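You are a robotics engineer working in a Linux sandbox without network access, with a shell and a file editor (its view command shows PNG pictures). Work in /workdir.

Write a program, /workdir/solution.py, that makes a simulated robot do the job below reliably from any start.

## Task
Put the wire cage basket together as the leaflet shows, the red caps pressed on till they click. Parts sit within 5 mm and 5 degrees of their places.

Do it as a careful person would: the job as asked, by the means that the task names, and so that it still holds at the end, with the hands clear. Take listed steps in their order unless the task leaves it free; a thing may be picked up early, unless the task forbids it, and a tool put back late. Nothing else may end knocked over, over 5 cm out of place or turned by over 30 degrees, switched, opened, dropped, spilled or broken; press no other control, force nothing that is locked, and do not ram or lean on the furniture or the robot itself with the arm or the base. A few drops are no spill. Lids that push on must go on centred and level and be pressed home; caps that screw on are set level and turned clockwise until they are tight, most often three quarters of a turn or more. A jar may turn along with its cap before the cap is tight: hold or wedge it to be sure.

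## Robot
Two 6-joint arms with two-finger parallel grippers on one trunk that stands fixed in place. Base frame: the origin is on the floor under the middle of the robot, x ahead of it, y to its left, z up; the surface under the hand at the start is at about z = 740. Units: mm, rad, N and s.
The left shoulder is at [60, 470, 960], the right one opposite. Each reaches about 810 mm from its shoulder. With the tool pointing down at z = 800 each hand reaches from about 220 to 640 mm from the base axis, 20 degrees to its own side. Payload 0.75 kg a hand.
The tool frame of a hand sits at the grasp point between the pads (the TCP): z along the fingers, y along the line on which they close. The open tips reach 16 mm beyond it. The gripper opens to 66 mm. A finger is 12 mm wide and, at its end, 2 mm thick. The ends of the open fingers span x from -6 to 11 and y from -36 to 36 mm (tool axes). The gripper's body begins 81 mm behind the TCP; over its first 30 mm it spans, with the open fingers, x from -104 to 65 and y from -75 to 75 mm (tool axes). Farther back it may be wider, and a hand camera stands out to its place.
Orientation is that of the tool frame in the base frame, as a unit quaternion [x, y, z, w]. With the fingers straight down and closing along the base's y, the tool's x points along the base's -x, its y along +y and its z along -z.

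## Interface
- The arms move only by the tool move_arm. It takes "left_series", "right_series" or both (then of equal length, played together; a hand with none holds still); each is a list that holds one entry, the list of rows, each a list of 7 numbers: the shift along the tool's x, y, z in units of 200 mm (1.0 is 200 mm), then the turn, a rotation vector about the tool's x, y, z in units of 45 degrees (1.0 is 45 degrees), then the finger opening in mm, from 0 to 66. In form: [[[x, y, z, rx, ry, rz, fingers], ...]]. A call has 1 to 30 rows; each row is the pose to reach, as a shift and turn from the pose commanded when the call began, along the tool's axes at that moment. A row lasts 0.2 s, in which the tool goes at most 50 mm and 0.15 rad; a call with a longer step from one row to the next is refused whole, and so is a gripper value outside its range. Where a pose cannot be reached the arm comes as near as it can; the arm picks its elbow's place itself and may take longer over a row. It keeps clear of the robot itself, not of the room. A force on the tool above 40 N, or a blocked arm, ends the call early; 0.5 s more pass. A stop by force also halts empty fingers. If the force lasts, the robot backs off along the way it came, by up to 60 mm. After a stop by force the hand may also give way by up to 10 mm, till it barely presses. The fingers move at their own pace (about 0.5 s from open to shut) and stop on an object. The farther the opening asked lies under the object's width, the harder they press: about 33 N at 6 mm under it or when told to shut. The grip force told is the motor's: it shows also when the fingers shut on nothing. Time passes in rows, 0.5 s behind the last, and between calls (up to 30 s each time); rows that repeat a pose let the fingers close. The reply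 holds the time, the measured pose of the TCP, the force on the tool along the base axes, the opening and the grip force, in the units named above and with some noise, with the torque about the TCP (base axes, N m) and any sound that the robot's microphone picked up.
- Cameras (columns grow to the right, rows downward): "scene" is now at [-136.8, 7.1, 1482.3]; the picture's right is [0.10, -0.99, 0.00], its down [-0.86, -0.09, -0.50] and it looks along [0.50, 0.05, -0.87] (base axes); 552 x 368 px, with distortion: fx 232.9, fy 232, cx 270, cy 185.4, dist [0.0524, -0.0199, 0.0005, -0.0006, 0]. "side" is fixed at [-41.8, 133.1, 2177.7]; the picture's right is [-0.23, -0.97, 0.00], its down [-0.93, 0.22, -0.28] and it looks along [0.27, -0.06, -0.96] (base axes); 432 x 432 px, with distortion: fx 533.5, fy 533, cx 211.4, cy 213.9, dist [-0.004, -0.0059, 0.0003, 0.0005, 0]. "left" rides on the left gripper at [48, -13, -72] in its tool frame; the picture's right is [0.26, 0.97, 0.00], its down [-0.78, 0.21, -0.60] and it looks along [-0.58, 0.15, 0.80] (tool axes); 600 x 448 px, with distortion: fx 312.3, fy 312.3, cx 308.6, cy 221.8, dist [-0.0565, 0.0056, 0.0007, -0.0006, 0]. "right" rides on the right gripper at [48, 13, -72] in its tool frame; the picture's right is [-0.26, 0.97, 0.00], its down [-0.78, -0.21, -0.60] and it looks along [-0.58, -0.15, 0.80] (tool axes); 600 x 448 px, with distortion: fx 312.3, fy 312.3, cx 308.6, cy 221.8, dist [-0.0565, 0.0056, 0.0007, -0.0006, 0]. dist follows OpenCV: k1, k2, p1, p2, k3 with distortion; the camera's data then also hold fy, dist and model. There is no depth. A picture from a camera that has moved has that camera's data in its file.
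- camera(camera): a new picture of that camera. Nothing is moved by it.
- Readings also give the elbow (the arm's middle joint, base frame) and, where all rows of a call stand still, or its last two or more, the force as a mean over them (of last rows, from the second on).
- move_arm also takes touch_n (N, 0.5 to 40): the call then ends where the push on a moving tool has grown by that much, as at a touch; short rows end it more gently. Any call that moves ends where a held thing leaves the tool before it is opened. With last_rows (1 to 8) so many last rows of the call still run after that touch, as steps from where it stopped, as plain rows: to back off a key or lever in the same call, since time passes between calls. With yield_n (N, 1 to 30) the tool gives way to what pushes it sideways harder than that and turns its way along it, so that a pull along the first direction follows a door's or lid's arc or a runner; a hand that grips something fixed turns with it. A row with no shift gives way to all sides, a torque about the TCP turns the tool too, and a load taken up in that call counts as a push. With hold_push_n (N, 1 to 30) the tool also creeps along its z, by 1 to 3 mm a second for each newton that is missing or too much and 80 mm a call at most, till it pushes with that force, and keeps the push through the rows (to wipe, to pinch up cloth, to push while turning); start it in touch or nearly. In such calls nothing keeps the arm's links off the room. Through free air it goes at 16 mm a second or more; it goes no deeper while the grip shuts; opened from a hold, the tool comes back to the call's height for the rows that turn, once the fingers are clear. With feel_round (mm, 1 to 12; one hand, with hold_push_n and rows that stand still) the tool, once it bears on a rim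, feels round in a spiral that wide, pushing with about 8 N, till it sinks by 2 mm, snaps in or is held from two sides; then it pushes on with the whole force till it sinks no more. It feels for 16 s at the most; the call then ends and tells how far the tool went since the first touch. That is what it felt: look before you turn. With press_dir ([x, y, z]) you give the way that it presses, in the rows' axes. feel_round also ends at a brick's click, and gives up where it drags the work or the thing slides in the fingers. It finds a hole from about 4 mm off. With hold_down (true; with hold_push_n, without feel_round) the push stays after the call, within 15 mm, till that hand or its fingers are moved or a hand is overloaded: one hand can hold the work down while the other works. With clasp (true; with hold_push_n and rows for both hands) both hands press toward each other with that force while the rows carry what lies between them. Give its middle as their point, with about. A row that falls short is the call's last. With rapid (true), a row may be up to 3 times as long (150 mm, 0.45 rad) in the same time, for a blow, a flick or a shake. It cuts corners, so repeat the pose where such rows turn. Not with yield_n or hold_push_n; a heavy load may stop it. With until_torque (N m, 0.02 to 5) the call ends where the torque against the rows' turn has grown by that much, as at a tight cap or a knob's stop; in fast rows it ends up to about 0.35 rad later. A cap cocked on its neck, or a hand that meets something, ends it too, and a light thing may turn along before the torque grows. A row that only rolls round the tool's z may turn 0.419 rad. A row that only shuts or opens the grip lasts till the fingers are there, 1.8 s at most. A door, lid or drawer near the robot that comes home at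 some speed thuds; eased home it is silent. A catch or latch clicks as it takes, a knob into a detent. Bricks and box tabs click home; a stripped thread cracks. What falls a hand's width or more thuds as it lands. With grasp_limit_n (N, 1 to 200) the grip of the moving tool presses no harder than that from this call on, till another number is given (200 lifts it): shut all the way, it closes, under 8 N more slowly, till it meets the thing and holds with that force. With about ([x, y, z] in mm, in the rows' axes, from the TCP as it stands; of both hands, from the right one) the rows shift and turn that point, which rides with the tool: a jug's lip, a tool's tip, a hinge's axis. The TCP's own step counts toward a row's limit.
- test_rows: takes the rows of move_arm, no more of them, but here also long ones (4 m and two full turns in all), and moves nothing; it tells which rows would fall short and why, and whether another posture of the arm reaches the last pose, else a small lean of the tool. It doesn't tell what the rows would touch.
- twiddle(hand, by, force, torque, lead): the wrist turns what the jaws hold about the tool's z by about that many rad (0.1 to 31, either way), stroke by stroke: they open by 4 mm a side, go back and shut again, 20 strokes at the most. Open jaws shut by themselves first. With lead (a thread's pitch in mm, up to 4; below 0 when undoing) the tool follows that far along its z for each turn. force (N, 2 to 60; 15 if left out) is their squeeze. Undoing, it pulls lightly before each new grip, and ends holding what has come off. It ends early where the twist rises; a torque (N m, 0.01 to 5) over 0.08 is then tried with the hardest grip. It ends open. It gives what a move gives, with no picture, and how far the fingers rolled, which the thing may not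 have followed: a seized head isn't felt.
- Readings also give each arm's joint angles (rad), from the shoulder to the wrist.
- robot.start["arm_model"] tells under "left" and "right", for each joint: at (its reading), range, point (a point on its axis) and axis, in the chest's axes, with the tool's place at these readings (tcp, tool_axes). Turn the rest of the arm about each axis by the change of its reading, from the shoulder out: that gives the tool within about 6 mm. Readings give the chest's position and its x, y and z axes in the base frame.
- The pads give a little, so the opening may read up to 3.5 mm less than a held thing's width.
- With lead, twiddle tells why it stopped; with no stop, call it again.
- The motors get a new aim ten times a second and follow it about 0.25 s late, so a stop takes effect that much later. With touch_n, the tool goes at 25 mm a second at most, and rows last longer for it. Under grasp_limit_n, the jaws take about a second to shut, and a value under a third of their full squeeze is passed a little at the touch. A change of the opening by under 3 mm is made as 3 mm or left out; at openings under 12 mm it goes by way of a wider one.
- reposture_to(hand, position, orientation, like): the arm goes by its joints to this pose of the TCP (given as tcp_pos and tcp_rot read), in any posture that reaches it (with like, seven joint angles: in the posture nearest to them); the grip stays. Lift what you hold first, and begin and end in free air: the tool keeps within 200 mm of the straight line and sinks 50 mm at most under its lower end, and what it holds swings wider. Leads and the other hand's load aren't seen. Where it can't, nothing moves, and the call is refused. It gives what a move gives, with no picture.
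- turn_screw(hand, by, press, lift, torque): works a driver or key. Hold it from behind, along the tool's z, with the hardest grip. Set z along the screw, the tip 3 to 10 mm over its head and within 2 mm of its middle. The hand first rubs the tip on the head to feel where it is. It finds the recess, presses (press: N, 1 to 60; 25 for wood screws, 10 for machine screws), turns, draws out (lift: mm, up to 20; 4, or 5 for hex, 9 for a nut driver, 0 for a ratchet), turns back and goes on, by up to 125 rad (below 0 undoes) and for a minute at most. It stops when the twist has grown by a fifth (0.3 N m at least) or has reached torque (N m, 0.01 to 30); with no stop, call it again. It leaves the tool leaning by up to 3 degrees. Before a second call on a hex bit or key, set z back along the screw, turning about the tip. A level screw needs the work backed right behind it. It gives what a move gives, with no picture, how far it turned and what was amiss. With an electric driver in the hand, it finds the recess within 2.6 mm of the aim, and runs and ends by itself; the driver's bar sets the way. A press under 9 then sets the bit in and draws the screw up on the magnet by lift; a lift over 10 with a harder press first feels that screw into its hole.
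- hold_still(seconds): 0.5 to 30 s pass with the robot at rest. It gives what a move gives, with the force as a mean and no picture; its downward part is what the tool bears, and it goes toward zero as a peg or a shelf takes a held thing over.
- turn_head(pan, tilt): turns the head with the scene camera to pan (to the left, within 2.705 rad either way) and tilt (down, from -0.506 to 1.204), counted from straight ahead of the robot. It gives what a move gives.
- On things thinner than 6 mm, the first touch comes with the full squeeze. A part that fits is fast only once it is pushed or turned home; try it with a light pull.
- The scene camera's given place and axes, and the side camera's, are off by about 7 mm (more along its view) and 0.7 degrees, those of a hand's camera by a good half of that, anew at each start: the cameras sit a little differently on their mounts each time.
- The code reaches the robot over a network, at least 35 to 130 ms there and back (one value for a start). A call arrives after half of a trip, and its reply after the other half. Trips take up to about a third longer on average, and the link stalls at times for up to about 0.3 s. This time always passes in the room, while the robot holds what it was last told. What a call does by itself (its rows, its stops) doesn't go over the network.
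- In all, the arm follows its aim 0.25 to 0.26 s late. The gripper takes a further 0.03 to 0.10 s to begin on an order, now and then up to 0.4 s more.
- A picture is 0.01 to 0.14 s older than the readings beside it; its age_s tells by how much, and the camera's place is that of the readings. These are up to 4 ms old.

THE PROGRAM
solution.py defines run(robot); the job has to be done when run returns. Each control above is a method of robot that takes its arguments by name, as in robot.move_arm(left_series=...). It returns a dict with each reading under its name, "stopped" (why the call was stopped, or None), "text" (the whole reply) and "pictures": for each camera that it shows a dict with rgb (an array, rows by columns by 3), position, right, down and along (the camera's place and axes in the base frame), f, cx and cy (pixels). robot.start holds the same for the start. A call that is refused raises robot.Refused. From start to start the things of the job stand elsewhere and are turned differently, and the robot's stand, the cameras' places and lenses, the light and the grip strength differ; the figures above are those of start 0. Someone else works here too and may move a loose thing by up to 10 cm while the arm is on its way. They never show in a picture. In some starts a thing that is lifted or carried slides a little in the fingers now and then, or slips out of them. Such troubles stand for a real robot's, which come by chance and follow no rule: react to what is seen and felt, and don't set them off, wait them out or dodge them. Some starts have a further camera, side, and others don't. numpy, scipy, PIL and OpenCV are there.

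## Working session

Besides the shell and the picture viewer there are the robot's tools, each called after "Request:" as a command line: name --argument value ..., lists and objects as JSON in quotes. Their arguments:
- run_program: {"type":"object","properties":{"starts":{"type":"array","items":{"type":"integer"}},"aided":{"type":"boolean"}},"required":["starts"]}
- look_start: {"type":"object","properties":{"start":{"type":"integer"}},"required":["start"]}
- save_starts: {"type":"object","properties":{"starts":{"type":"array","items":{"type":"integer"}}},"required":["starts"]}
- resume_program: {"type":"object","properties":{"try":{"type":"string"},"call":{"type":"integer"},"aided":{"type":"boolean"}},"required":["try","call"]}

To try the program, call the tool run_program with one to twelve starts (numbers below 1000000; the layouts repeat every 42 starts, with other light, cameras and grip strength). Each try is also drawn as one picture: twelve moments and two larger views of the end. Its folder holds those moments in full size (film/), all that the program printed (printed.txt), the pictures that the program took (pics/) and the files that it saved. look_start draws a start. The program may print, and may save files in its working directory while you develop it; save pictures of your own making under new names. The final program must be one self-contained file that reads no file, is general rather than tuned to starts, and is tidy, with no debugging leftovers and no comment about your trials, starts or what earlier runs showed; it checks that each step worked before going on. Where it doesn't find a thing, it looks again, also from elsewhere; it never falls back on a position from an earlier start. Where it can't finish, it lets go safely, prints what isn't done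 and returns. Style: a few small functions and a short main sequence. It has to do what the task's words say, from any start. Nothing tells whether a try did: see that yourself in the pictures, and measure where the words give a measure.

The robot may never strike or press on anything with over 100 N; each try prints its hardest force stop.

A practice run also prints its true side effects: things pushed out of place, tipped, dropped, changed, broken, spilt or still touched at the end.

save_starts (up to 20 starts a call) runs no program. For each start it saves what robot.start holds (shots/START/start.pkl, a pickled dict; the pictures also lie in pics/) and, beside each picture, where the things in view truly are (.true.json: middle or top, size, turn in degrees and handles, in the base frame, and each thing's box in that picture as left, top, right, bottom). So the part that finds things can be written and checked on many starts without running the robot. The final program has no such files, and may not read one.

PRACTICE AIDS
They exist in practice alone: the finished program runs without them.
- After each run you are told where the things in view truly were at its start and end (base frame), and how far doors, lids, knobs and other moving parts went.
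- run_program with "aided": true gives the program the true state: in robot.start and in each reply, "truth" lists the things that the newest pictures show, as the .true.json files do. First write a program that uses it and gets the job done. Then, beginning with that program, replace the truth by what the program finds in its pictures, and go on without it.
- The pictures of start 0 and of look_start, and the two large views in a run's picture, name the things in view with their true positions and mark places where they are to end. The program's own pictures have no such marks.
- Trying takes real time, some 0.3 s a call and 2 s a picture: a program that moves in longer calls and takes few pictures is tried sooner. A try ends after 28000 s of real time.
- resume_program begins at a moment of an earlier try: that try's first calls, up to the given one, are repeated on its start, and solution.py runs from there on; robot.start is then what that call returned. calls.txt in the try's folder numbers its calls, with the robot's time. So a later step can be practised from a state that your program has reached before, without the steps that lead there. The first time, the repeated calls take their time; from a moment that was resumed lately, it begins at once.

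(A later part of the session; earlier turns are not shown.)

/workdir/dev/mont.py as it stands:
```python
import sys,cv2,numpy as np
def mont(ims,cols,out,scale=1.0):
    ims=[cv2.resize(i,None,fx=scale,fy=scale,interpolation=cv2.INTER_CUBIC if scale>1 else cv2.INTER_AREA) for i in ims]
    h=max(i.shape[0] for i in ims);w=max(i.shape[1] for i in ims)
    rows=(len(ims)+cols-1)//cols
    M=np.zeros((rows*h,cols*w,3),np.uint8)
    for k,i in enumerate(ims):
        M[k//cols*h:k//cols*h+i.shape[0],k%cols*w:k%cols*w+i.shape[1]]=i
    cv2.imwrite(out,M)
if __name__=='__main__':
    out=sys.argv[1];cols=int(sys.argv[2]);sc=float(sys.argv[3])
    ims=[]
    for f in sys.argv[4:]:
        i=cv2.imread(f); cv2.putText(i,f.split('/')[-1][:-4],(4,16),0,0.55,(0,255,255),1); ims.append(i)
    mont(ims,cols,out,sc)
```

```bash
cd /workdir/dev; cat src/60_room.py src/65_find.py src/70_plan.py src/75_survey.py
```

```text
# ---------------------------------------------------------------- the room

class Room:
    """The robot, the things, and the belief that ties them together."""

    def __init__(self, robot):
        self.robot, self.belief = robot, Belief()
        self.arms = [Arm(self, 'left'), Arm(self, 'right')]
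        self.head = Frame(self.belief, None, np.eye(4), doubt_of((8, 8, 12), 0.9))
        self.things, self.front, self.wall = [], 300.0, 760.0

    def take(self, reply):
        for arm in self.arms:
            arm.take(reply)
        return reply

    def add(self, kind, parent, local, doubt):
        self.things.append(Frame(self.belief, parent, local, doubt, kind))
        return self.things[-1]

    def all(self, kind):
        return [thing for thing in self.things if thing.kind is kind]

    def other(self, arm):
        return self.arms[arm is self.arms[0]]

    def screens(self, viewer):
        return [screen for arm in self.arms for screen in arm.screens(arm is viewer)]

    def picture(self, arm=None):
        """A picture from an arm's camera, or else from the head's."""
        name = arm.side if arm else 'scene'
        view = View(self.robot.camera(camera=name)['pictures'][name])
        if arm:
            arm.read(arm.q, view.told @ inverse(arm.camera.local), 0.002)
        else:
            self.head.local = view.told
        return view, arm.camera if arm else self.head

    def look(self, arm=None, but=()):
        return self.study(*self.picture(arm), but)

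    def study(self, view, camera, but=()):
        """Learns from the things that fit a picture. Gives each thing's samples in view and the share that fit."""
        def observe(left_out):
            screens = self.screens(camera.parent) + [(thing.kind.far, thing.pose, 0) for thing in left_out]
            return belief.observe(view, camera, [thing for thing in self.things if thing not in left_out], screens)

        belief = self.belief
        before = belief.mean.copy(), belief.cov
        fits = observe(but)
        misfits = [thing for thing, (seen, share) in fits.items() if seen > 20 and share < 0.3]
        if len(misfits) == len(fits):
            belief.mean, belief.cov = before
        elif misfits or belief.surprise > 35:
            belief.mean, belief.cov = before
            self.relax(6 * (belief.surprise > 35))
            fits |= observe([*but, *misfits])
        self.relax(1)
        return fits

    def choose(self, picture, frame, guesses, favour=1):
        """Moves a frame by the one of some guesses (a motion and its doubt) that fits a picture best; the first is favoured."""
        belief, riders = self.belief, [thing for thing in self.things if thing.rides_on(frame)]
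        before, best = (belief.mean, belief.cov, frame.local), (-np.inf, None)
        for number, (motion, doubt) in enumerate(guesses):
            belief.mean, belief.cov, frame.local = map(np.copy, before)
            frame.move(motion, doubt)
            state = belief.mean.copy(), belief.cov, frame.local
            fits = belief.observe(*picture, self.things, self.screens(picture[1].parent))
            score = sum(seen * (share - 0.25) for seen, share in map(fits.get, riders)) - belief.surprise / 10
            score += (number == 0) * favour * (2 + 0.15 * abs(score))
            best = max(best, (score, state, number), key=lambda entry: entry[0])
        belief.mean, belief.cov, frame.local = best[1]
        if best[2]: note('chose', best[2], 'for', riders[0].kind.name)  # DEV

    def relax(self, scale):
        """Lets a little doubt creep back in, so that no false match is believed for good."""
        for arm in self.arms:
            self.belief.fade(arm.offsets, 1, scale * 0.015 * DEG)
            arm.camera.loosen(scale * doubt_of(0.02, 0.005))
        for thing in self.things:
            thing.loosen(scale * (doubt_of(0.03, 0.03) if thing.parent else doubt_of((0.1, 0.1, 0), (0, 0, 0.06))))

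    def obstacles(self, but=(), arm=None):
        """The table, the wall, the robot's stand and the things, and one arm if it is given."""
        fixed = [(0, 2000, -2000, 2000, 0, TABLE), (self.wall, 2000, -2000, 2000, 0, 2000), (-900, 185, -900, 900, 0, 835)]
        things = [(thing.pose, thing.kind.bulk) for thing in self.things if thing not in but]
        return Boxes([(np.eye(4), fixed)] + things + (arm.bulk() if arm else []))


def gauge_camera(room, arm):
    """Learns where a hand's camera sits from the outlines of its fingers."""
    for opening in (24, OPEN):
        arm.grip(opening)
        arm.pads.put(arm, np.eye(4), doubt_of(0.15, 0.05))
        arm.pads.kind = Kind('fingers', finger_shape(arm.width, True), HAND_BULK)
        room.belief.observe(*room.picture(arm), [arm.pads], [])


# ---------------------------------------------------------------- finding things by their colours

CELL = 5.0
FLOOR_PLAN = np.stack(np.meshgrid(np.arange(160, 1000, CELL), np.arange(-700, 700, CELL), [TABLE]), -1)[:, :, 0]
# For each kind, patches that stand out from what is round them: colour, middle, length, width and rim.
PATCHES = {DECK: [('black', (0, 0, 22), 300, 225, 24)],
           STAND: [('wood', (0, 0, 14), 130, 130, 20)],
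           RACK: [('wood', (0, 0, 10), 254, 290, 20), ('yellow', (0, -130, 93), 52, 22, 16)],
           LEAFLET: [('black', (151, 32, 61), 88, 90, 16), ('black', (-151, 95, 169), 66, 56, 20)],
           CAP: [('red', (0, 0, 11), 33, 33, 12)]}


def colour_maps(view, eye):
    """For each colour, how much each pixel has it. The table counts as white."""
    pixels = view.project(apply(inverse(eye), FLOOR_PLAN[70:-70, 44:108]))
    table = view.colours(pixels)[view.shows(pixels)]
    bright = table[np.argsort(table.sum(1))[len(table) // 2:]]
    red, green, blue = np.moveaxis(view.image / np.median(bright, axis=0) + 0.02, -1, 0)
    warm, reddish = np.log(green / blue), np.log(red / green)
    maps = dict(black=(0.5 - red) / 0.12, wood=np.minimum(warm - 0.1, reddish - 0.08) / 0.1,
                yellow=np.minimum(warm - 0.6, green - 0.4) / 0.15, red=(reddish - 1.5 * warm.clip(0) - 0.25) / 0.2)
    return {name: np.float32(values.clip(0, 1)) for name, values in maps.items()}


def search(view, eye, kind, screens=()):
    """The pose on the table at which a picture looks most like a kind of thing, and how much, up to 1."""
    maps, layers = colour_maps(view, eye), []
    for colour, middle, *_ in PATCHES[kind]:
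        points = apply(inverse(eye), FLOOR_PLAN + [0, 0, middle[2]])
        layer = cv2.remap(maps[colour], np.float32(view.project(points)), None, cv2.INTER_LINEAR)
        for shape, pose, grow in screens:
            layer[layer > 0] *= ~hidden(points[layer > 0], shape, inverse(eye) @ pose, grow)
        layers.append(layer)
    reach = int(max(np.hypot(*np.abs(middle[:2]) + np.array(size) / 2 + rim) for _, middle, *size, rim in PATCHES[kind]) / CELL)
    around = np.moveaxis(np.mgrid[-reach:reach + 1, -reach:reach + 1][::-1], 0, -1) * CELL
    best = 0, None
    for yaw in np.arange(0, 360 / len(kind.twins), 3) * DEG:
        score = 1
        for layer, (_, middle, *size, rim) in zip(layers, PATCHES[kind]):
            outside = np.max(abs(around @ turn('z', yaw)[:2, :2] - middle[:2]) - np.array(size) / 2, axis=-1)
            core, whole = (np.clip((edge - outside) / CELL + 0.5, 0, 1) for edge in (0, rim))
            kernel = core / core.sum() - 2 * (whole - core) / np.sum(whole - core)
            score *= cv2.filter2D(layer, -1, kernel, borderType=cv2.BORDER_REPLICATE).clip(0) ** (1 / len(layers))
        if score.max() > best[0]:
            best = score.max(), shift(*FLOOR_PLAN.reshape(-1, 3)[score.argmax()]) @ turn('z', yaw)
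    return best


# ---------------------------------------------------------------- planning

STAND_OFF = 55.0


def strain(q):
    """The cost of a posture: none well inside the joints' ranges, endless at their ends."""
    room = np.minimum(q - JOINT_LIMITS[0], JOINT_LIMITS[1] - q) - [0, 0.05, 0.2, 0, 0.05, 0.1]
    return np.inf if room.min() < 0 else 5 * np.sum(np.maximum(1 - room / [0.1, 0.15, 0.5, 0.3, 0.2, 0.2], 0) ** 2)


def crowding(clearance, enough=12.0):
    return np.inf if clearance < 1.5 else 4 * max(1 - clearance / enough, 0) ** 2


def opening_for(kind):
    return min(kind.width + 24, OPEN)


def spare_room(arm, corners, riding, obstacles):
    """By how much a route is clearer than it should be; near its ends it may be tight."""
    route = np.concatenate([np.linspace(a, b, int(np.abs((b - a) * [30, 30, 25, 12, 14, 7]).max()) + 2)
                            for a, b in zip(corners, corners[1:])])
    points = np.array([arm.points(q, riding) for q in route])
    gone = np.r_[0, np.cumsum(np.linalg.norm(np.diff(points, axis=0), axis=2).max(1))]
    clear = np.array([obstacles.clearance(cloud) for cloud in points])
    return np.min(clear - np.minimum(28, np.minimum(clear[0] + gone / 5, clear[-1] + (gone[-1] - gone) / 5) - 3))


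def travel(room, arm, goal, opening=None):
    """Goes to some joint angles, over or round whatever is in the way."""
    riding = hand_points(max(arm.width, opening or 0))
    if arm.load:
        riding = np.r_[riding, apply(inverse(arm.pose) @ arm.load.pose, arm.load.kind.points)]
    obstacles, rise = room.obstacles([arm.load], room.other(arm)), np.array([0, -1, 0.3, 0, 0.4, 0])
    lifts = sorted(itertools.product((0, 0.15, 0.35, 0.6), repeat=2), key=sum)
    routes = [[arm.q + first * rise, goal + last * rise] for first, last in lifts]
    routes += [[first, PARKED + 0.3 * rise, last] for first, last in routes[::5]]
    best = -np.inf, None
    for vias in routes:
        corners = [*np.clip(vias, *JOINT_LIMITS), goal]
        best = max(best, (spare_room(arm, [arm.q] + corners, riding, obstacles), corners), key=lambda entry: entry[0])
        if best[0] >= 0:
            break
    if best[0] < 0: note('tight route', arm.side, best[0])  # DEV
    if best[0] < -18:
        raise Trouble(f'no free way for the {arm.side} arm')
    corners = [q for q, before in zip(best[1], [arm.q] + best[1]) if np.any(q != before)]
    arm.follow(corners or [goal], opening, 0.8 if arm.load else 1.0, rest=2)


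def park(room, arm):
    if abs(arm.q - PARKED).max() > 0.15:
        travel(room, arm, PARKED)
    if not arm.in_step:
        arm.reposture(PARKED)


def rate_grasp(arm, kind, grasp, pose, lift, obstacles):
    """The cost of holding a part at a pose and a lift above it, and the twin of that pose that is best for it."""
    best = np.inf, None
    for twin in kind.twins:
        tool = pose @ twin @ grasp
        cost = strain(arm.joints_to(shift(z=lift) @ tool))
        if cost < best[0]:
            near, back = arm.joints_to(tool), arm.joints_to(tool @ shift(z=-STAND_OFF))
            cost = max(cost, strain(near), strain(back) / 2)
        if cost < best[0]:
            stages = (near, opening_for(kind)), ((near + back) / 2, opening_for(kind)), (back, OPEN)
            cost += crowding(min(obstacles.clearance(arm.points(q, hand_points(width))) for q, width in stages))
        if cost < best[0]:
            best = cost, twin
    return best


def rate_grasps(room, part, pose, lift, among=None):
    """For each arm and grasp number with which a part can be held at a pose: the cost and the grasp."""
    obstacles, found = room.obstacles([part]), {}
    for arm, number in among or itertools.product(room.arms, range(len(part.kind.grasps))):
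        grasp, price = part.kind.grasps[number]
        cost, twin = rate_grasp(arm, part.kind, grasp, pose, lift, obstacles)
        if twin is not None:
            found[arm, number] = cost + price, twin @ grasp
    return found


def meeting_pose(room, part, holds):
    """A pose in the air at which both arms reach their grasps on a part."""
    best, obstacles = (8, None), room.obstacles([part])
    for place, yaw in itertools.product(((330, 0, 940), (400, 0, 940), (360, 0, 990)), range(0, 360, 15)):
        pose = shift(*place) @ turn('z', yaw * DEG)
        postures = [(arm, arm.joints_to(pose @ grasp @ shift(z=-back))) for arm, grasp in holds for back in (0, STAND_OFF)]
        cost = max(strain(q) for arm, q in postures) + sum(abs(q[3]) for arm, q in postures) / 10
        if cost < best[0]:
            cost += crowding(min(obstacles.clearance(arm.points(q, hand_points(OPEN))) for arm, q in postures) - 10, 25)
        if cost < best[0]:
            best = cost, pose
    return best[1]


def hands_apart(grasp, other):
    boxes = Boxes([(grasp, hand_bulk(40))])
    return min(boxes.clearance(apply(other @ shift(z=-back), hand_points(50))) for back in (0, STAND_OFF))


def plan_meeting(room, part, giver, held, grasp):
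    """The twin of a grasp with which the other arm can take a part over, and the part's pose for that; or None."""
    for twin in part.kind.twins:
        if hands_apart(held, twin @ grasp) > 12:
            pose = meeting_pose(room, part, [(giver, held), (room.other(giver), twin @ grasp)])
            if pose is not None:
                return twin @ grasp, pose


def plan_pick(room, part, puts):
    """The arm and the grasp to pick a part up with, given the grasps with which it can be put in place."""
    picks = rate_grasps(room, part, part.pose, 50)
    pairs = [(picks[a][0] + puts[b][0] + (-part.kind.grasps[a[1]][1] if a == b else 5), a, b)
             for a in picks for b in puts if a == b or a[0] is not b[0] and part.kind is not CAP]
    for cost, a, b in sorted(pairs, key=lambda pair: pair[0])[:400]:
        if a == b or plan_meeting(room, part, a[0], picks[a][1], puts[b][1]):
            note('plan', part.kind.name, cost, a[0].side, describe(picks[a][1]), a != b)  # DEV
            return a[0], picks[a][1]
    if not picks:
        raise Trouble(f'the {part.kind.name} is out of reach')
    best = min(picks, key=lambda key: picks[key][0])
    note('plan any', part.kind.name, picks[best][0], best[0].side, describe(picks[best][1]))  # DEV
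    return best[0], picks[best][1]


def plan_handover(room, giver, puts):
    """The grasp and the meeting pose for the other arm to take a load: best one with which it can place it."""
    taker, grasps = room.other(giver), giver.load.kind.grasps
    for number in sorted(range(len(grasps)), key=lambda k: puts.get((taker, k), [50 + grasps[k][1]])[0]):
        if plan := plan_meeting(room, giver.load, giver, giver.grasp, grasps[number][0]):
            note('plan handover', taker.side, describe(plan[0]), (taker, number) in puts, plan[1][:3, 3])  # DEV
            return plan
    raise Trouble(f'the hands cannot pass the {giver.load.kind.name} on')


def plan_relay(room, arm, puts):
    """A free spot on the table for a cap, from which some arm can bring it to its place."""
    obstacles, best = room.obstacles([arm.load]), (np.inf, None)
    handy = sorted(puts, key=lambda key: puts[key][0])[:3]
    for x, y in itertools.product(room.front + np.array([10, 35, 70, 120]), range(-280, 281, 40)):
        cost, twin = rate_grasp(arm, CAP, arm.grasp, shift(x, y, TABLE), 30, obstacles)
        cost += crowding(obstacles.clearance(circle(35, 10, 12) + [x, y, TABLE]) - 8, 2)
        if cost < best[0]:
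            picks = rate_grasps(room, arm.load, shift(x, y, TABLE), 50, handy)
            cost += min((picks[key][0] + puts[key][0] for key in picks), default=np.inf)
        if cost < best[0]:
            best = cost, shift(x, y, TABLE) @ twin
    if best[1] is None:
        raise Trouble('no free spot on the table for a cap')
    note('plan relay', best[0], best[1][:3, 3])  # DEV
    return best[1]


def gazes(arm, target, distances, obstacles):
    """Postures from which an arm's camera has a point in the free part of its picture."""
    heading = np.arctan2(*(target - arm.shoulder)[1::-1]) / DEG
    for distance, swing, tilt in itertools.product(distances, (0, -35, 35, -70, 70), (25, 0, 50)):
        seen = apply(arm.camera.local, np.array([0, -0.28, 0.96]) * distance)
        q = arm.joints_to(grasp_at(target, heading + swing, tilt) @ PAD @ shift(*-seen))
        if strain(q) < 4 and obstacles.clearance(arm.points(q, hand_points(OPEN))) > 35:
            yield q


def relative_motion(thing, other, points):
    """How points move with one thing against another, per unit of each of the belief's corrections."""
    motion = thing.locate()[1] - other.locate()[1]
    return np.concatenate([twists(shift(*-point))[:3] @ motion for point in points])


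def turn_to(room, arm, target, motion, distances=(180, 250, 340, 450)):
    """Brings an arm's camera to where its picture of a point tells most about some motion."""
    belief, here, root = room.belief, arm.q, room.belief.root()

    def doubt_left(q):
        arm.q = q
        samples = belief.visible(arm.lens, arm.camera, room.things, room.screens(arm))
        arm.q = here
        return np.sum(motion @ narrowed(root, samples['rate'] @ root, samples['trust'] / 3) * motion)

    postures = list(itertools.islice(gazes(arm, target, distances, room.obstacles(arm=room.other(arm))), 16))
    if postures:
        travel(room, arm, min(postures, key=doubt_left), OPEN)


# ---------------------------------------------------------------- getting to know the room

def lookouts(room):
    """Readies one camera after another to look over the table: the head's, then the hands' from several places."""
    yield None
    yield None
    for arm in room.arms[::-1]:
        for x, y in ((620, 300), (380, 330), (330, 60), (560, 60)):
            target = np.array([x, y * np.sign(arm.shoulder[1]), TABLE])
            for q in itertools.islice(gazes(arm, target, (450, 520), room.obstacles()), 1):
                travel(room, arm, q, OPEN)
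                yield arm
        park(room, arm)


def set_found(thing, camera, pose):
    """Stands a thing where a camera saw it on the table; it shares that camera's error."""
    eye, motion = camera.locate()
    ray, motion = pose[:3, 3] - eye[:3, 3], twists(shift(*-pose[:3, 3])) @ motion
    motion[:3] -= np.outer(ray / ray[2], motion[2])
    motion[3:5] = 0
    doubt = doubt_of((3, 3, 0.2), 0.05) if thing.kind is CAP else doubt_of((8, 8, 0.2), (0.05, 0.05, 3))
    thing.put(None, pose, doubt, twists(shift(*pose[:3, 3])) @ motion)


def find(room, kind):
    """Looks for a kind of thing till it is found."""
    for viewer in lookouts(room):
        view, camera = room.picture(viewer)
        screens = room.screens(viewer) + [(thing.kind.far, thing.pose, 3) for thing in room.things]
        score, pose = search(view, camera.pose, kind, screens)
        note('find', kind.name, float(score))  # DEV
        if score > 0.25:
            thing = room.add(kind, None, pose, doubt_of(0, 0))
            set_found(thing, camera, pose)
            return thing
    raise Trouble(f'no {kind.name} is to be seen')


def survey(room):
    """Parks the arms, finds the things, and learns each arm's errors from a few looks at them. Gives the deck."""
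    for arm in room.arms:
        arm.glide(shift(z=max(5, TABLE + 300 - arm.pose[2, 3])) @ arm.pose)
        arm.reposture(PARKED)
        gauge_camera(room, arm)
    room.take(room.robot.turn_head(pan=0.0, tilt=0.85))
    deck, rack, stand, _ = (find(room, kind) for kind in (DECK, RACK, STAND, LEAFLET))
    for kind, y in RACK_SLOTS:
        room.add(kind, rack, shift(0, y, 12), doubt_of((0.8, 0.5, 0.2), (0.9, 0.1, 0.2)))
    unsure = [stand] + [room.add(POST, stand, shift(36 * sx, 40 * sy, 8), doubt_of(0.2, 0.2)) for sx, sy in CORNERS]
    room.look(but=unsure)
    room.front = min(apply(thing.pose, thing.kind.points)[:, 0].min() for thing in room.things)
    room.wall = room.all(LEAFLET)[0].pose[0, 3] + 190
    for holder in (stand, rack):
        arm = min(room.arms, key=lambda arm: abs(arm.shoulder[1] - holder.pose[1, 3]))
        for thing in (deck, deck, holder, holder):
            errors = np.eye(len(room.belief.mean))[[*arm.offsets, thing.slots[5]]]
            turn_to(room, arm, apply(thing.pose, (0, 0, 50)), errors, (340, 450))
            picture = room.picture(arm)
            if thing in unsure:   # the stand is nearly square: try it both ways round
                room.choose(picture, stand, [(turn('z', angle), doubt_of(0, 0)) for angle in (0, np.pi / 2)], 0)
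                unsure = []
            room.study(*picture, unsure)
        park(room, arm)
    return deck
```

```bash
cd /workdir/dev; cat src/80_skills.py ex7.py hooks.py build.py lib.py
```

```text
# ---------------------------------------------------------------- handling the parts

class Seat:
    """A part's place on a base, which it enters from a depth above."""

    def __init__(self, kind, base, local, depth):
        self.kind, self.base, self.local, self.depth = kind, base, local, depth

    @property
    def pose(self):
        return self.base.pose @ self.local

    def offset(self, part):
        """The shift and turn of a part from the seat."""
        steps = [to_step(inverse(self.pose) @ part.pose @ twin) for twin in self.kind.twins]
        return min(steps, key=lambda step: np.linalg.norm(step[3:]))


def ways_to_move(frame):
    """Guesses at how a thing may have been pushed along the table, or may have slid and swung between the pads."""
    if not frame.parent:
        return [(np.eye(4), scale * doubt_of((1, 1, 0), (0, 0, 0.6))) for scale in (0.3, 7)]
    swings = [(turn('y', angle * DEG), doubt_of((4, 0.1, 5), (1.5, 5, 0.5))) for angle in range(-56, 57, 14)]
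    return [(np.eye(4), doubt_of((0.7, 0.05, 0.7), (0.4, 1, 0.2)))] + swings


def sight(room, arm, *things):
    """Makes sure of some things by a picture, allowing that they may have moved."""
    picture = room.picture(arm)
    for frame in things:
        while isinstance(frame.parent, Frame):
            frame = frame.parent
        room.choose(picture, frame, ways_to_move(frame))
    fits = room.study(*picture)
    for thing in things:
        if fits[thing][0] > 10 and fits[thing][1] < 0.3:
            raise Trouble(f'the {thing.kind.name} is not where it should be')


def settle(arm, goal, point, mm=1.0):
    """Nudges the tool till a point that rides with it is in place."""
    for _ in range(6):
        place = apply(arm.pose, point)
        if np.all(abs(miss(arm.pose, goal, place)) < doubt_of((mm, mm, 2), (1, 1, 0.5))):
            break
        arm.nudge(goal, place)


def check_hold(arm):
    if not -4.5 < arm.width - arm.load.kind.width < 3 or arm.width < 1:
        raise Trouble(f'the {arm.side} hand does not hold the {arm.load.kind.name}')


def carry(room, arm, pose):
    travel(room, arm, arm.joints_to(pose @ arm.grasp))
    check_hold(arm)


def take_hold(room, arm, part, grasp):
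    """Brings the fingers round a part, looking on the way, and shuts them."""
    planned = part.pose @ grasp
    travel(room, arm, arm.joints_to(planned @ shift(z=-STAND_OFF)), OPEN)
    sight(room, arm, part)
    if np.any(abs(to_step(inverse(planned) @ part.pose @ grasp)) > doubt_of(12, 8)):
        raise Trouble(f'the {part.kind.name} has moved')
    arm.glide(part.pose @ grasp @ shift(z=-30), opening_for(part.kind))
    sight(room, arm, part)
    arm.glide(part.pose @ grasp)
    settle(arm, part.pose @ grasp, PAD[:3, 3])
    arm.grip(0)
    note('gripped', arm.width, true_of(part))  # DEV
    held = inverse(arm.pose) @ part.pose
    arm.pads.put(arm, PAD, doubt_of((1, 0.5, 1), (1.5, 2, 1.5)))
    part.put(arm.pads, inverse(PAD) @ shift(y=-(held @ grasp @ PAD)[1, 3]) @ held, doubt_of(0.1, 0.05))
    arm.load = part
    check_hold(arm)


def let_go(arm):
    """Opens the fingers and draws them back."""
    part, arm.load = arm.load, None
    arm.grip(opening_for(part.kind))
    arm.glide(arm.pose @ shift(z=-STAND_OFF))


def pick_up(room, part, puts):
    """Takes a part and draws it straight up out of its holder."""
    arm, grasp = plan_pick(room, part, puts)
    park(room, room.other(arm))
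    in_holder = part.parent is not None
    take_hold(room, arm, part, grasp)
    rest = arm.pose
    for z in (8, 18, 28) * in_holder:
        arm.nudge(shift(z=z) @ rest, part.pose[:3, 3])
    arm.glide(shift(z=50) @ rest)
    check_hold(arm)
    room.look(arm)
    return arm


def lower(arm, pose, height, step):
    """Lowers the load in short steps to a height over a pose. Tells whether it got there."""
    stalls = 0
    while stalls < 3:
        before = arm.load.pose[2, 3] - pose[2, 3]
        if before < height + 2:
            return True
        arm.nudge(pose @ shift(z=max(height, before - step)) @ arm.grasp, arm.load.pose[:3, 3])
        note('  lower', to_step(inverse(pose) @ arm.load.pose) / doubt_of(1, 1), (arm.q - arm.aim) * 1000)  # DEV
        stalls = (stalls + 1) * (before - arm.load.pose[2, 3] + pose[2, 3] < 1.5)
    return False


def pass_on(room, giver, puts):
    """Gets a new grasp on a load: a cap by way of the table, any other part from hand to hand."""
    part, taker = giver.load, room.other(giver)
    park(room, taker)
    if part.kind is CAP:
        spot = plan_relay(room, giver, puts)
        carry(room, giver, shift(z=25) @ spot)
        lower(giver, spot, 6, 12)
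        lower(giver, spot, -1, 4)
        part.hang_on(None, doubt_of((1.5, 1.5, 1), 1))
        let_go(giver)
        return pick_up(room, part, puts)
    grasp, meeting = plan_handover(room, giver, puts)
    carry(room, giver, meeting)
    take_hold(room, taker, part, grasp)
    let_go(giver)
    park(room, giver)
    return taker


def approach(room, arm, seat):
    """The seat's twin at which an arm can place its load, or None."""
    return rate_grasp(arm, seat.kind, arm.grasp, seat.pose, seat.depth + 8, room.obstacles([arm.load]))[1]


def insert(room, arm, seat, twin):
    part, other = arm.load, room.other(arm)
    carry(room, arm, seat.pose @ twin @ shift(z=seat.depth + 20))
    feet = apply(part.pose, [(x, 0, 0) for x in part.kind.bulk[0, 0] * (part.kind is not CAP)])
    arm.pads.loosen(doubt_of((1, 0.1, 1), (0.7, 1.5, 0.4)))
    turn_to(room, other, part.pose[:3, 3], relative_motion(part, seat.base, feet)[[0, 1, 3, 4]])
    check_hold(arm)
    sight(room, other, part, seat.base)
    room.look(arm)
    for height in (8, 4):
        settle(arm, seat.pose @ twin @ shift(z=seat.depth + height) @ arm.grasp, inverse(arm.grasp)[:3, 3], height / 5)
        room.look(other)
    motion = relative_motion(part, seat.base, feet)[[0, 1, 3, 4]]  # DEV
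    note('hover', seat.offset(part) / doubt_of(1, 1), 'sd', np.sqrt(np.diag(motion @ room.belief.cov @ motion.T)), true_of(part))  # DEV
    entered = lower(arm, seat.pose @ twin, max(seat.depth - 12, 0), 5) and lower(arm, seat.pose @ twin, 0, 15)
    room.look(other)
    note('entered', entered, seat.offset(part) / doubt_of(1, 1), true_of(part))  # DEV
    q = arm.q
    for force in (2, 8, 14, 20, 26) if part.kind is CAP else (3,):
        r = arm.press(q, force, part.pose[:3, 3], 3 * (force < 4 and not entered))
        note('  press', force, seat.offset(part) / doubt_of(1, 1), r[arm.side + '_contact_force'], r[arm.side + '_wrist_torque'], true_of(part))  # DEV
        if 'click' in r['text']:
            break
    arm.press(arm.q, 0, part.pose[:3, 3])
    part.put(seat.base, seat.local @ twin, doubt_of((0.4, 0.4, 2), 0.7))
    let_go(arm)
    fits = room.look(other)
    note('placed', fits[part], seat.offset(part) / doubt_of(1, 1), true_of(part))  # DEV
    park(room, other)
    park(room, arm)
def fill(room,seat):
    part=min([p for p in room.all(seat.kind) if not p.rides_on(room.all(DECK)[0])],key=lambda p:p.pose[0,3]-0.3*p.pose[1,3])
    puts=rate_grasps(room,part,seat.pose,seat.depth+12)
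    if not puts: note('NO PUTS');return
    for attempt in range(3):
        try:
            arm=next((a for a in room.arms if a.load),None) or pick_up(room,part,puts)
            for _ in range(2):
                if approach(room,arm,seat) is None: arm=pass_on(room,arm,puts)
            insert(room,arm,seat,approach(room,arm,seat));room.look();return
        except Trouble as t:
            note('TROUBLE',t)
            if 'moved' not in str(t): raise
def run(robot):
    room=Room(robot);deck=survey(room);Q=turn('z',np.pi/2);room.look()
    note('deck',true_of(deck))
    far=lambda L:sorted(L,key=lambda s:-s.pose[0,3])
    seats=far([Seat(POST,deck,shift(128*a,88*b,10),22) for a,b in CORNERS])+[Seat(DIVIDER,deck,shift(0,0,32)@Q,36)]+far([Seat(SHORT,deck,shift(a,0,32)@Q,125) for a in (-128,128)])+far([Seat(LONG,deck,shift(0,a,32),125) for a in (-88,88)])
    for seat in seats: fill(room,seat)
    for _ in range(4): find(room,CAP)
    room.look();room.front=min(room.front,*[c.pose[0,3]-10 for c in room.all(CAP)])
    for seat in far([Seat(CAP,p,shift(z=POST_TOP),8) for p in room.all(POST)]): fill(room,seat)
import pickle,time,traceback
np.set_printoptions(suppress=True,linewidth=200,precision=1)
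_S={'t':0,'n':0,'log':None,'truth':[],'pic':0}
def note(*a):
    print(f"[{_S['n']} {_S['t']:.0f}s]",*[f'{x:.2f}' if isinstance(x,float) else x for x in a],file=_S['log'],flush=True)
class _Tap:
    def __init__(s,r): s.r=r;s.start=r.start;s.Refused=r.Refused;s.f=open('replies.pkl','wb');pickle.dump(r.start,s.f)
    def __getattr__(s,name):
        def call(**kw):
            try: r=getattr(s.r,name)(**kw)
            except s.Refused as e:
                note('REFUSED',name,e);pickle.dump((name,kw,str(e)),s.f);raise
            _S['n']+=1;_S['t']=r.get('time',_S['t'])
            if 'truth' in r: _S['truth']=r['truth']['things'] if isinstance(r['truth'],dict) else r['truth']
            d=dict(r);d['pictures']={c:{**p,'rgb':cv2.imencode('.png',p['rgb'],[cv2.IMWRITE_PNG_COMPRESSION,1])[1]} for c,p in r.get('pictures',{}).items()}
            pickle.dump((name,kw,d),s.f);s.f.flush()
            extra=[l for l in r['text'].split('\n') if l.split(':')[0] not in s.start and 'joints allow' not in l and 'mean force' not in l and l!='taken']
            if extra: note('!!',name,extra)
            return r
        return call
def true_of(thing):
    c=apply(thing.pose,thing.kind.middle);key=thing.kind.name.split()[0]
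    key={'post':'corner post' if thing.kind is POST else 'stand','panel':'rack'}.get(key,key)
    T=[t for t in _S['truth'] if key in t['name']]
    if not T: return ''
    t=min(T,key=lambda t:np.linalg.norm(t['centre']-c));return f"est-true {c-t['centre']} yaw {t['yaw']} tilt {t['tilt']}"
_run=run
def run(robot):
    _S['log']=open('log.txt','w');t0=time.time();c0=time.process_time()
    try: _run(_Tap(robot))
    except Exception:
        note(traceback.format_exc());print(traceback.format_exc()[-100:])
    note('END wall',time.time()-t0,'cpu',time.process_time()-c0)
def describe(g):
    p=(g@PAD)[:3,3];return f"at {p[0]:.0f},{p[2]:.0f} lean {np.arccos(-g[2,2].clip(-1,1))/DEG:.0f} roll {np.arcsin(g[2,1])/DEG:.0f} tilt {-np.arcsin(g[2,0])/DEG:.0f}"
def _overlay(view,samples,fit,name):
    im=np.ascontiguousarray((255*(view.image[:,:,::-1]/255).clip(0,1)**0.7).astype('u1'))
    for k,(p,n) in enumerate(zip(samples['pixel'],samples['normal'])):
        t=n[::-1]*[-1,1]*0.6
        cv2.line(im,tuple(((p-t)*16).astype(int)),tuple(((p+t)*16).astype(int)),(0,255,0) if fit[k]>0.3 else (0,0,255),1,cv2.LINE_AA,4)
    cv2.imwrite(name,im)
_observe=Belief.observe
def _obs(s,view,camera,things,screens):
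    before=[t.pose for t in things];s.last=None
    r=_observe(s,view,camera,things,screens)
    if _S.get('quiet'): return r
    who=camera.parent.side if camera.parent else 'head'
    note('  look',who,f'm{s.last[3]:.0f}' if s.last else '',' '.join(f"{t.kind.name.split()[-1][:2] if 'panel' not in t.kind.name[1:] else t.kind.name[:2]}{k}:{r[t][0]:.0f}/{r[t][1]*100:.0f}"+(f'(d{d:.0f})' if (d:=np.linalg.norm(t.pose[:3,3]-before[k][:3,3]))>2.5 else '') for k,t in enumerate(things) if r[t][0]>=12))
    if s.last and _S.get('draw',1): _overlay(view,s.last[0],s.last[2],f"o{_S['n']:04}.jpg")
    return r
Belief.observe=_obs
_choose=Room.choose
def _ch(*a,**k):
    _S['quiet']=1
    try: return _choose(*a,**k)
    finally: _S['quiet']=0
Room.choose=_ch
import sys,glob,re
mode=sys.argv[1];extra=sys.argv[2:]
s=''.join(open(f).read() for f in sorted(glob.glob('/workdir/dev/src/*.py')))
if mode=='final':
    s=''.join(l for l in s.splitlines(True) if not l.rstrip().endswith('# DEV')).rstrip()+'\n'
else:
    for f in extra: s+='\n'+open(f).read()
    s+='\n'+open('/workdir/dev/hooks.py').read()
compile(s,'solution.py','exec')
open('/workdir/solution.py','w').write(s);print(len(s.splitlines()),'lines')
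import glob,pickle,sys,time,os
sys.path.insert(0,'/workdir/dev')
for f in sorted(glob.glob('/workdir/dev/src/*.py')): exec(compile(open(f).read(),f,'exec'))
from mont import mont
np.set_printoptions(suppress=True,linewidth=200,precision=1)
def note(*a): print(*a)
def load(run):
    f=open(f'/workdir/runs/{run}/replies.pkl','rb');start=pickle.load(f);C=[]
    while True:
        try: C.append(pickle.load(f))
        except Exception: break
    return start,C
def pic(p): return {**p,'rgb':cv2.imdecode(p['rgb'],1)} if p['rgb'].ndim<3 else p
def rectify(view,pose,xr,yr,res=0.25,plane='xy',off=0):
    X,Y=np.meshgrid(np.arange(*xr,res),np.arange(yr[1],yr[0],-res))
    P=np.stack({'xy':[X,Y,X*0+off],'xz':[X,X*0+off,Y],'yz':[X*0+off,X,Y]}[plane],-1)
    px=view.project(apply(pose,P))
    return view.colours(px)[:,:,::-1]*view.shows(px)[...,None]
def grid(im,xr,yr,res,st=20):
    im=np.ascontiguousarray(im.clip(0,255).astype('u1'))
    for x in range(int(np.ceil(xr[0]/st)*st),xr[1],st):
        cv2.putText(im,str(x),(int((x-xr[0])/res),10),0,.35,(0,255,255))
        for y in range(int(np.ceil(yr[0]/st)*st),yr[1],st):
            cv2.circle(im,(int((x-xr[0])/res),int((yr[1]-y)/res)),1,(0,255,255),-1);cv2.putText(im,str(y),(0,int((yr[1]-y)/res)),0,.35,(0,255,255))
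    return im
def overlay(view,samples,fit=None,sc=1,gamma=0.7):
    im=(255*(view.image[:,:,::-1]/255).clip(0,1)**gamma).astype('u1')
    im=cv2.resize(im,None,fx=sc,fy=sc,interpolation=cv2.INTER_CUBIC)
    for k,(p,n) in enumerate(zip(samples['pixel'],samples['normal'])):
        t=n[::-1]*[-1,1]*1.2
        c=(255,255,0) if fit is None else (0,255,0) if fit[k]>0.3 else (0,0,255)
        cv2.line(im,tuple((((p-t+.5)*sc-.5)*16).astype(int)),tuple((((p+t+.5)*sc-.5)*16).astype(int)),c,1,cv2.LINE_AA,4)
    return im
def tool(l,c): return make_pose(Rotation.from_quat(l[c+'_tcp_rot']).as_matrix(),l[c+'_tcp_pos'])
```

```bash
cd /workdir/dev; cat replay.py plantest.py t1.py t2.py mont.py r1.py; ls ../runs/015_start7 | head -20; ls ../runs/015_start7/film; du -sh ../runs; df -h /workdir; cat ../shots/0/*/*scene*.true.json 2>/dev/null | head -c 2500; ls ../shots/0 ../shots/0/pics
```

```text
exec(open('/workdir/dev/lib.py').read())
class Replay:
    """Feeds recorded calls to a Room: iterate to get (call number, viewer) with the room's readings set."""
    def __init__(s,run): s.start,s.C=load(run)
    def camera(s,camera): return {'pictures':{camera:pic(s.cur['pictures'][camera])}}
    def walk(s,room,a=0,b=None):
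        for k,(n,kw,r) in list(enumerate(s.C,1))[a:b]:
            if isinstance(r,str): continue
            if n=='camera': s.cur=r;yield k,{'left':room.arms[0],'right':room.arms[1]}.get(kw['camera'])
            else: room.take(r)
    def truths(s,b):
        o={}
        for r in [s.start]+[c[2] for c in s.C[:b]]:
            t=r.get('truth',[]);t=t['things'] if isinstance(t,dict) else t
            for x in t:
                if 'centre' in x: o[x['name'],tuple(x['centre'])]=x
        return list(o.values())
def fingers(room,arm):
    arm.pads.put(arm, np.eye(4), doubt_of(0.15, 0.05));arm.pads.kind = Kind('fingers', finger_shape(arm.width, True), HAND_BULK)
    room.belief.observe(*room.picture(arm), [arm.pads], [])
def fmt(r): return ' '.join(f"{t.kind.name[:2]}:{n:.0f}/{f*100:.0f}" for t,(n,f) in r.items() if n>8)
exec(open('/workdir/dev/lib.py').read())
import json
class Fake:
    def __init__(s,n): s.start=pickle.load(open(f'/workdir/shots/{n}/start.pkl','rb'))
def truths(n):
    o={}
    for f in glob.glob(f'/workdir/shots/{n}/**/*.true.json',recursive=True):
        t=json.load(open(f));t=t['things'] if isinstance(t,dict) else t
        for x in t: o[x['name'],tuple(x['centre'])]=x
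    return list(o.values())
def fake_room(n):
    room=Room(Fake(n));T=truths(n);z=doubt_of(0.1,0.1)
    for t in T:
        P=shift(*t['centre'][:2],TABLE)@turn('z',t.get('yaw',0)*DEG)
        for key,kind in (('deck',DECK),('stand',STAND),('rack',RACK),('post cap',CAP)):
            if key in t['name']: room.add(kind,None,P,z)
        if t['name']=='leaflet': room.add(LEAFLET,None,P@shift(0,-96,0),z);room.wall=t['centre'][0]+90
    for s in room.all(STAND):
        for sx,sy in CORNERS: room.add(POST,s,shift(36*sx,40*sy,8),z)
    for s in room.all(RACK):
        for k,y in RACK_SLOTS: room.add(k,s,shift(0,y,12),z)
    if not room.all(LEAFLET): room.wall=950
    for a in room.arms: a.q=PARKED
    return room
if __name__=='__main__':
  print([len(k.grasps) for k in (POST,CAP,DIVIDER,SHORT,LONG)])
  def show(room,part,pose,lift):
    out=[]
    for a in room.arms:
        R=rate_grasps(room,a,part,pose,lift);c=[r[0]+g[1] for r,g in zip(R,part.kind.grasps)];k=np.argmin(c);g=part.kind.grasps[k][0]
        out.append('   -   ' if c[k]==np.inf else f"{c[k]:3.0f}{'w' if abs((g@PAD)[0,3])>20 else '/'}{np.arccos(-g[2,2])/DEG:<3.0f}")
    return ''.join(out)+'|'
  for n in map(int,sys.argv[1:]):
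    t=time.time();room=fake_room(n);deck=room.all(DECK)[0];z=doubt_of(.1,.1);s=''
    far=lambda L:sorted(L,key=lambda l:-(deck.pose@l)[0,3])
    for kind,lift,seats in ((POST,35,[shift(128*a,88*b,10) for a,b in CORNERS]),(DIVIDER,50,[shift(0,0,32)@turn('z',np.pi/2)]),(SHORT,137,[shift(a,0,32)@turn('z',np.pi/2) for a in (-128,128)]),(LONG,137,[shift(0,a,32) for a in (-88,88)])):
        for k,l in enumerate(far(seats)):
            p=room.add(kind,deck,l,z)
            if k<2: s+=show(room,p,p.pose,lift)
        s+='|'
    for r in room.all(RACK):
        P=[p for p in room.things if p.parent is r];[room.things.remove(p) for p in P[:-1]];s+='rack'+show(room,P[-1],P[-1].pose,50)
    c=max(room.all(CAP),key=lambda c:c.pose[0,3]);s+='cap'+show(room,c,c.pose,30)[7:]
    print(f'{n:2}',s,round(time.time()-t,1))
exec(open('/workdir/dev/lib.py').read())
s,C=load(sys.argv[1]);last={}
for k,(n,kw,r) in enumerate(C,1):
    if isinstance(r,str): continue
    t=r.get('truth',[]);t=t['things'] if isinstance(t,dict) else t
    o=[]
    for x in t:
        if 'centre' in x and 'switch' not in x['name']:
            key=(x['name'],tuple(x['centre']),x.get('yaw'),x.get('tilt'))
            if key not in last: last[key]=1;o.append(f"{x['name'][:12]} {[int(v) for v in x['centre']]} y{x.get('yaw')} t{x.get('tilt')}")
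    if o and int(sys.argv[2])<=k<=int(sys.argv[3]): print(k,n[:4],' | '.join(o))
exec(open('/workdir/dev/lib.py').read())
s,C=load(sys.argv[1]);side=sys.argv[2];key=sys.argv[5]
for k,(n,kw,r) in list(enumerate(C,1))[int(sys.argv[3])-1:int(sys.argv[4])]:
    if n=='camera' or isinstance(r,str): continue
    T=tool(r,side);t=r.get('truth',[]);t=t['things'] if isinstance(t,dict) else t;t=[x for x in t if key in x['name']]
    x=min(t,key=lambda x:np.linalg.norm(x['centre']-T[:3,3])) if t else None
    print(k,r['time'],len(kw.get(side+'_series',[[]])[0]),T[:3,3],'F',r[side+'_contact_force'],'w',r[side+'_grip_width'],r[side+'_grip_force'],x and (x['centre'],x['tilt']),x and apply(inverse(T),x['centre']))
import sys,cv2,numpy as np
def mont(ims,cols,out,scale=1.0):
    ims=[cv2.resize(i,None,fx=scale,fy=scale,interpolation=cv2.INTER_CUBIC if scale>1 else cv2.INTER_AREA) for i in ims]
    h=max(i.shape[0] for i in ims);w=max(i.shape[1] for i in ims)
    rows=(len(ims)+cols-1)//cols
    M=np.zeros((rows*h,cols*w,3),np.uint8)
    for k,i in enumerate(ims):
        M[k//cols*h:k//cols*h+i.shape[0],k%cols*w:k%cols*w+i.shape[1]]=i
    cv2.imwrite(out,M)
if __name__=='__main__':
    out=sys.argv[1];cols=int(sys.argv[2]);sc=float(sys.argv[3])
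    ims=[]
    for f in sys.argv[4:]:
        i=cv2.imread(f); cv2.putText(i,f.split('/')[-1][:-4],(4,16),0,0.55,(0,255,255),1); ims.append(i)
    mont(ims,cols,out,sc)
exec(open('/workdir/dev/replay.py').read())
import plantest
turn_to=park=lambda *a,**k:None
Arm.glide=Arm.reposture=Arm.grip=lambda *a,**k:None
_pic=Room.picture;_obs=Belief.observe;LOG=[];IM=[]
def note(*a):
    if a[0]=='square': LOG.append(f'sq {a[1]:.1f} {a[2]:.1f}')
def picture(s,arm=None):
    if not hasattr(s,'w'): s.w=s.robot.walk(s)
    k,a=next(s.w);assert a is arm,(k,a,arm);return _pic(s,arm)
Room.picture=picture
def gauge_camera(room,arm):
    for _ in range(2):
        p=room.picture(arm);arm.pads.put(arm, np.eye(4), doubt_of(0.15, 0.05));arm.pads.kind = Kind('fingers', finger_shape(arm.width, True), HAND_BULK);_obs(room.belief,*p,[arm.pads],[])
def obs(s,v,c,t,sc):
    r=_obs(s,v,c,t,sc);g=lambda ks:(lambda a:f"{sum(n*f for n,f in a)/sum(n for n,f in a)*100:.0f}" if a else '-')([r[x] for x in t if x.kind in ks and r[x][0]>8])
    IM.append(overlay(v,s.last[0],s.last[2],2));LOG.append(f"m{s.last[3]:.0f} d{g([DECK])} p{g([POST])} w{g([SHORT,LONG,DIVIDER])}");return r
Belief.observe=obs
for run in sys.argv[1:]:
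    R=Replay(run);R.turn_head=lambda **k:R.C[12][2];room=Room(R);LOG.clear();deck=survey(room)
    T=plantest.truths(int(run.split('start')[1])%42)+R.truths(36);E=[];C=[]
    for t in room.things:
        if t.kind in(DECK,POST,SHORT,LONG,DIVIDER):
            c=apply(t.pose,t.kind.middle+[0,0,18*(t.kind is DECK)]);E.append(min((c-x['centre'] for x in T),key=np.linalg.norm));C.append(c)
    E=np.array(E);C=np.array(C);C-=C.mean(0);E-=E.mean(0);r=np.cross([0,0,1],C);E-=r*np.sum(r*E)/np.sum(r*r)
    print(run,' | '.join(LOG),'\n    err',np.linalg.norm(E,axis=1))
    if len(sys.argv)==2:
        st=room.all(STAND)[0];print(to_step(st.pose)/doubt_of(1,1),to_step(deck.pose)/doubt_of(1,1),[room.belief.mean[p.slots]/doubt_of(1,1) for p in room.all(POST)]);pickle.dump(IM,open('/tmp/im.pkl','wb'))
calls.txt
film
film.png
log.txt
o0004.jpg
o0006.jpg
o0010.jpg
o0012.jpg
o0018.jpg
o0020.jpg
o0022.jpg
o0024.jpg
o0026.jpg
o0029.jpg
o0031.jpg
o0033.jpg
o0035.jpg
o0037.jpg
o0039.jpg
o0041.jpg
00_0s.png
01_24s.png
02_94s.png
03_151s.png
04_234s.png
05_341s.png
06_483s.png
07_582s.png
08_685s.png
09_686s.png
10_815s.png
11_884s.png
1.2G	../runs
Filesystem      Size  Used Avail Use% Mounted on
/dev/vda        252G  2.8G   79G   4% /
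{"time_s": 0.0, "things": [{"name": "basket deck", "centre": [438.0, 8.0, 774.0], "size": [300.0, 220.0, 68.0], "yaw": -90.0, "tilt": 0, "foot_top_z": [740.0, 808.0], "box": [243, 123, 326, 178]}, {"name": "corner post", "centre": [518.0, -288.0, 825.0], "size": [28.0, 28.0, 155.0], "yaw": -82.0, "tilt": 0, "foot_top_z": [748.0, 903.0], "box": [359, 108, 381, 139]}, {"name": "corner post", "centre": [527.0, -359.0, 825.0], "size": [28.0, 28.0, 155.0], "yaw": -82.0, "tilt": 0, "foot_top_z": [748.0, 903.0], "box": [381, 108, 402, 138]}, {"name": "corner post", "centre": [438.0, -298.0, 825.0], "size": [28.0, 28.0, 155.0], "yaw": -82.0, "tilt": 0, "foot_top_z": [748.0, 903.0], "box": [363, 126, 388, 155]}, {"name": "corner post", "centre": [448.0, -370.0, 825.0], "size": [28.0, 28.0, 155.0], "yaw": -82.0, "tilt": 0, "foot_top_z": [748.0, 903.0], "box": [382, 125, 410, 155]}, {"name": "long wire panel", "centre": [561.0, 325.0, 813.0], "size": [242.0, 6.0, 123.0], "yaw": -90.0, "tilt": 1, "foot_top_z": [752.0, 875.0], "box": [175, 94, 241, 123]}, {"name": "long wire panel", "centre": [496.0, 325.0, 813.0], "size": [242.0, 6.0, 123.0], "yaw": -90.0, "tilt": 1, "foot_top_z": [752.0, 875.0], "box": [170, 107, 238, 135]}, {"name": "short wire panel", "centre": [431.0, 326.0, 813.0], "size": [162.0, 6.0, 123.0], "yaw": -90.0, "tilt": 1, "foot_top_z": [752.0, 875.0], "box": [176, 121, 225, 146]}, {"name": "short wire panel", "centre": [366.0, 326.0, 813.0], "size": [162.0, 6.0, 123.0], "yaw": -90.0, "tilt": 1, "foot_top_z": [752.0, 875.0], "box": [170, 135, 222, 160]}, {"name": "low wire divider", "centre": [301.0, 326.0, 800.0], "size": [156.0, 6.0, 96.0], "yaw": -90.0, "tilt": 1, "foot_top_z": [752.0, 848.0], "box": [168, 155, 217, 174]}, {"name": "post cap", "centre": [446.0, -193.0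, 749.0], "size": [36.0, 36.0, 18.0], "yaw": 41.0, "tilt": 0, "foot_top_z": [740.0, 758.0], "box": [333, 148, 343, 158]}, {"name": "post cap", "centre": [278.0, -258.0, 749.0], "size": [36.0, 36.0, 18.0], "yaw": 125.0, "tilt": 0, "foot_top_z": [740.0, 758.0], "box": [353, 186, 365, 197]}, {"name": "post cap", "centre": [277.0, -46.0, 749.0], "size": [36.0, 36.0, 18.0], "yaw": -138.0, "tilt": 0, "foot_top_z": [740.0, 758.0], "box": [294, 181, 304, 193]}, {"name": "post cap", "centre": [372.0, -446.0, 749.0], "size": [36.0, 36.0, 18.0], "yaw": 6.0, "tilt": 0, "foot_top_z": [740.0, 758.0], "box": [403, 168, 416, 179]}, {"name": "panel rack", "centre": [430.0, 326.0, 765.0], "size": [254.0../shots/0:
pics
start.pkl

../shots/0/pics:
000_left.json
000_left.png
000_left.true.json
000_right.json
000_right.png
000_right.true.json
000_scene.json
000_scene.png
000_scene.true.json
000_side.json
000_side.png
000_side.true.json
```

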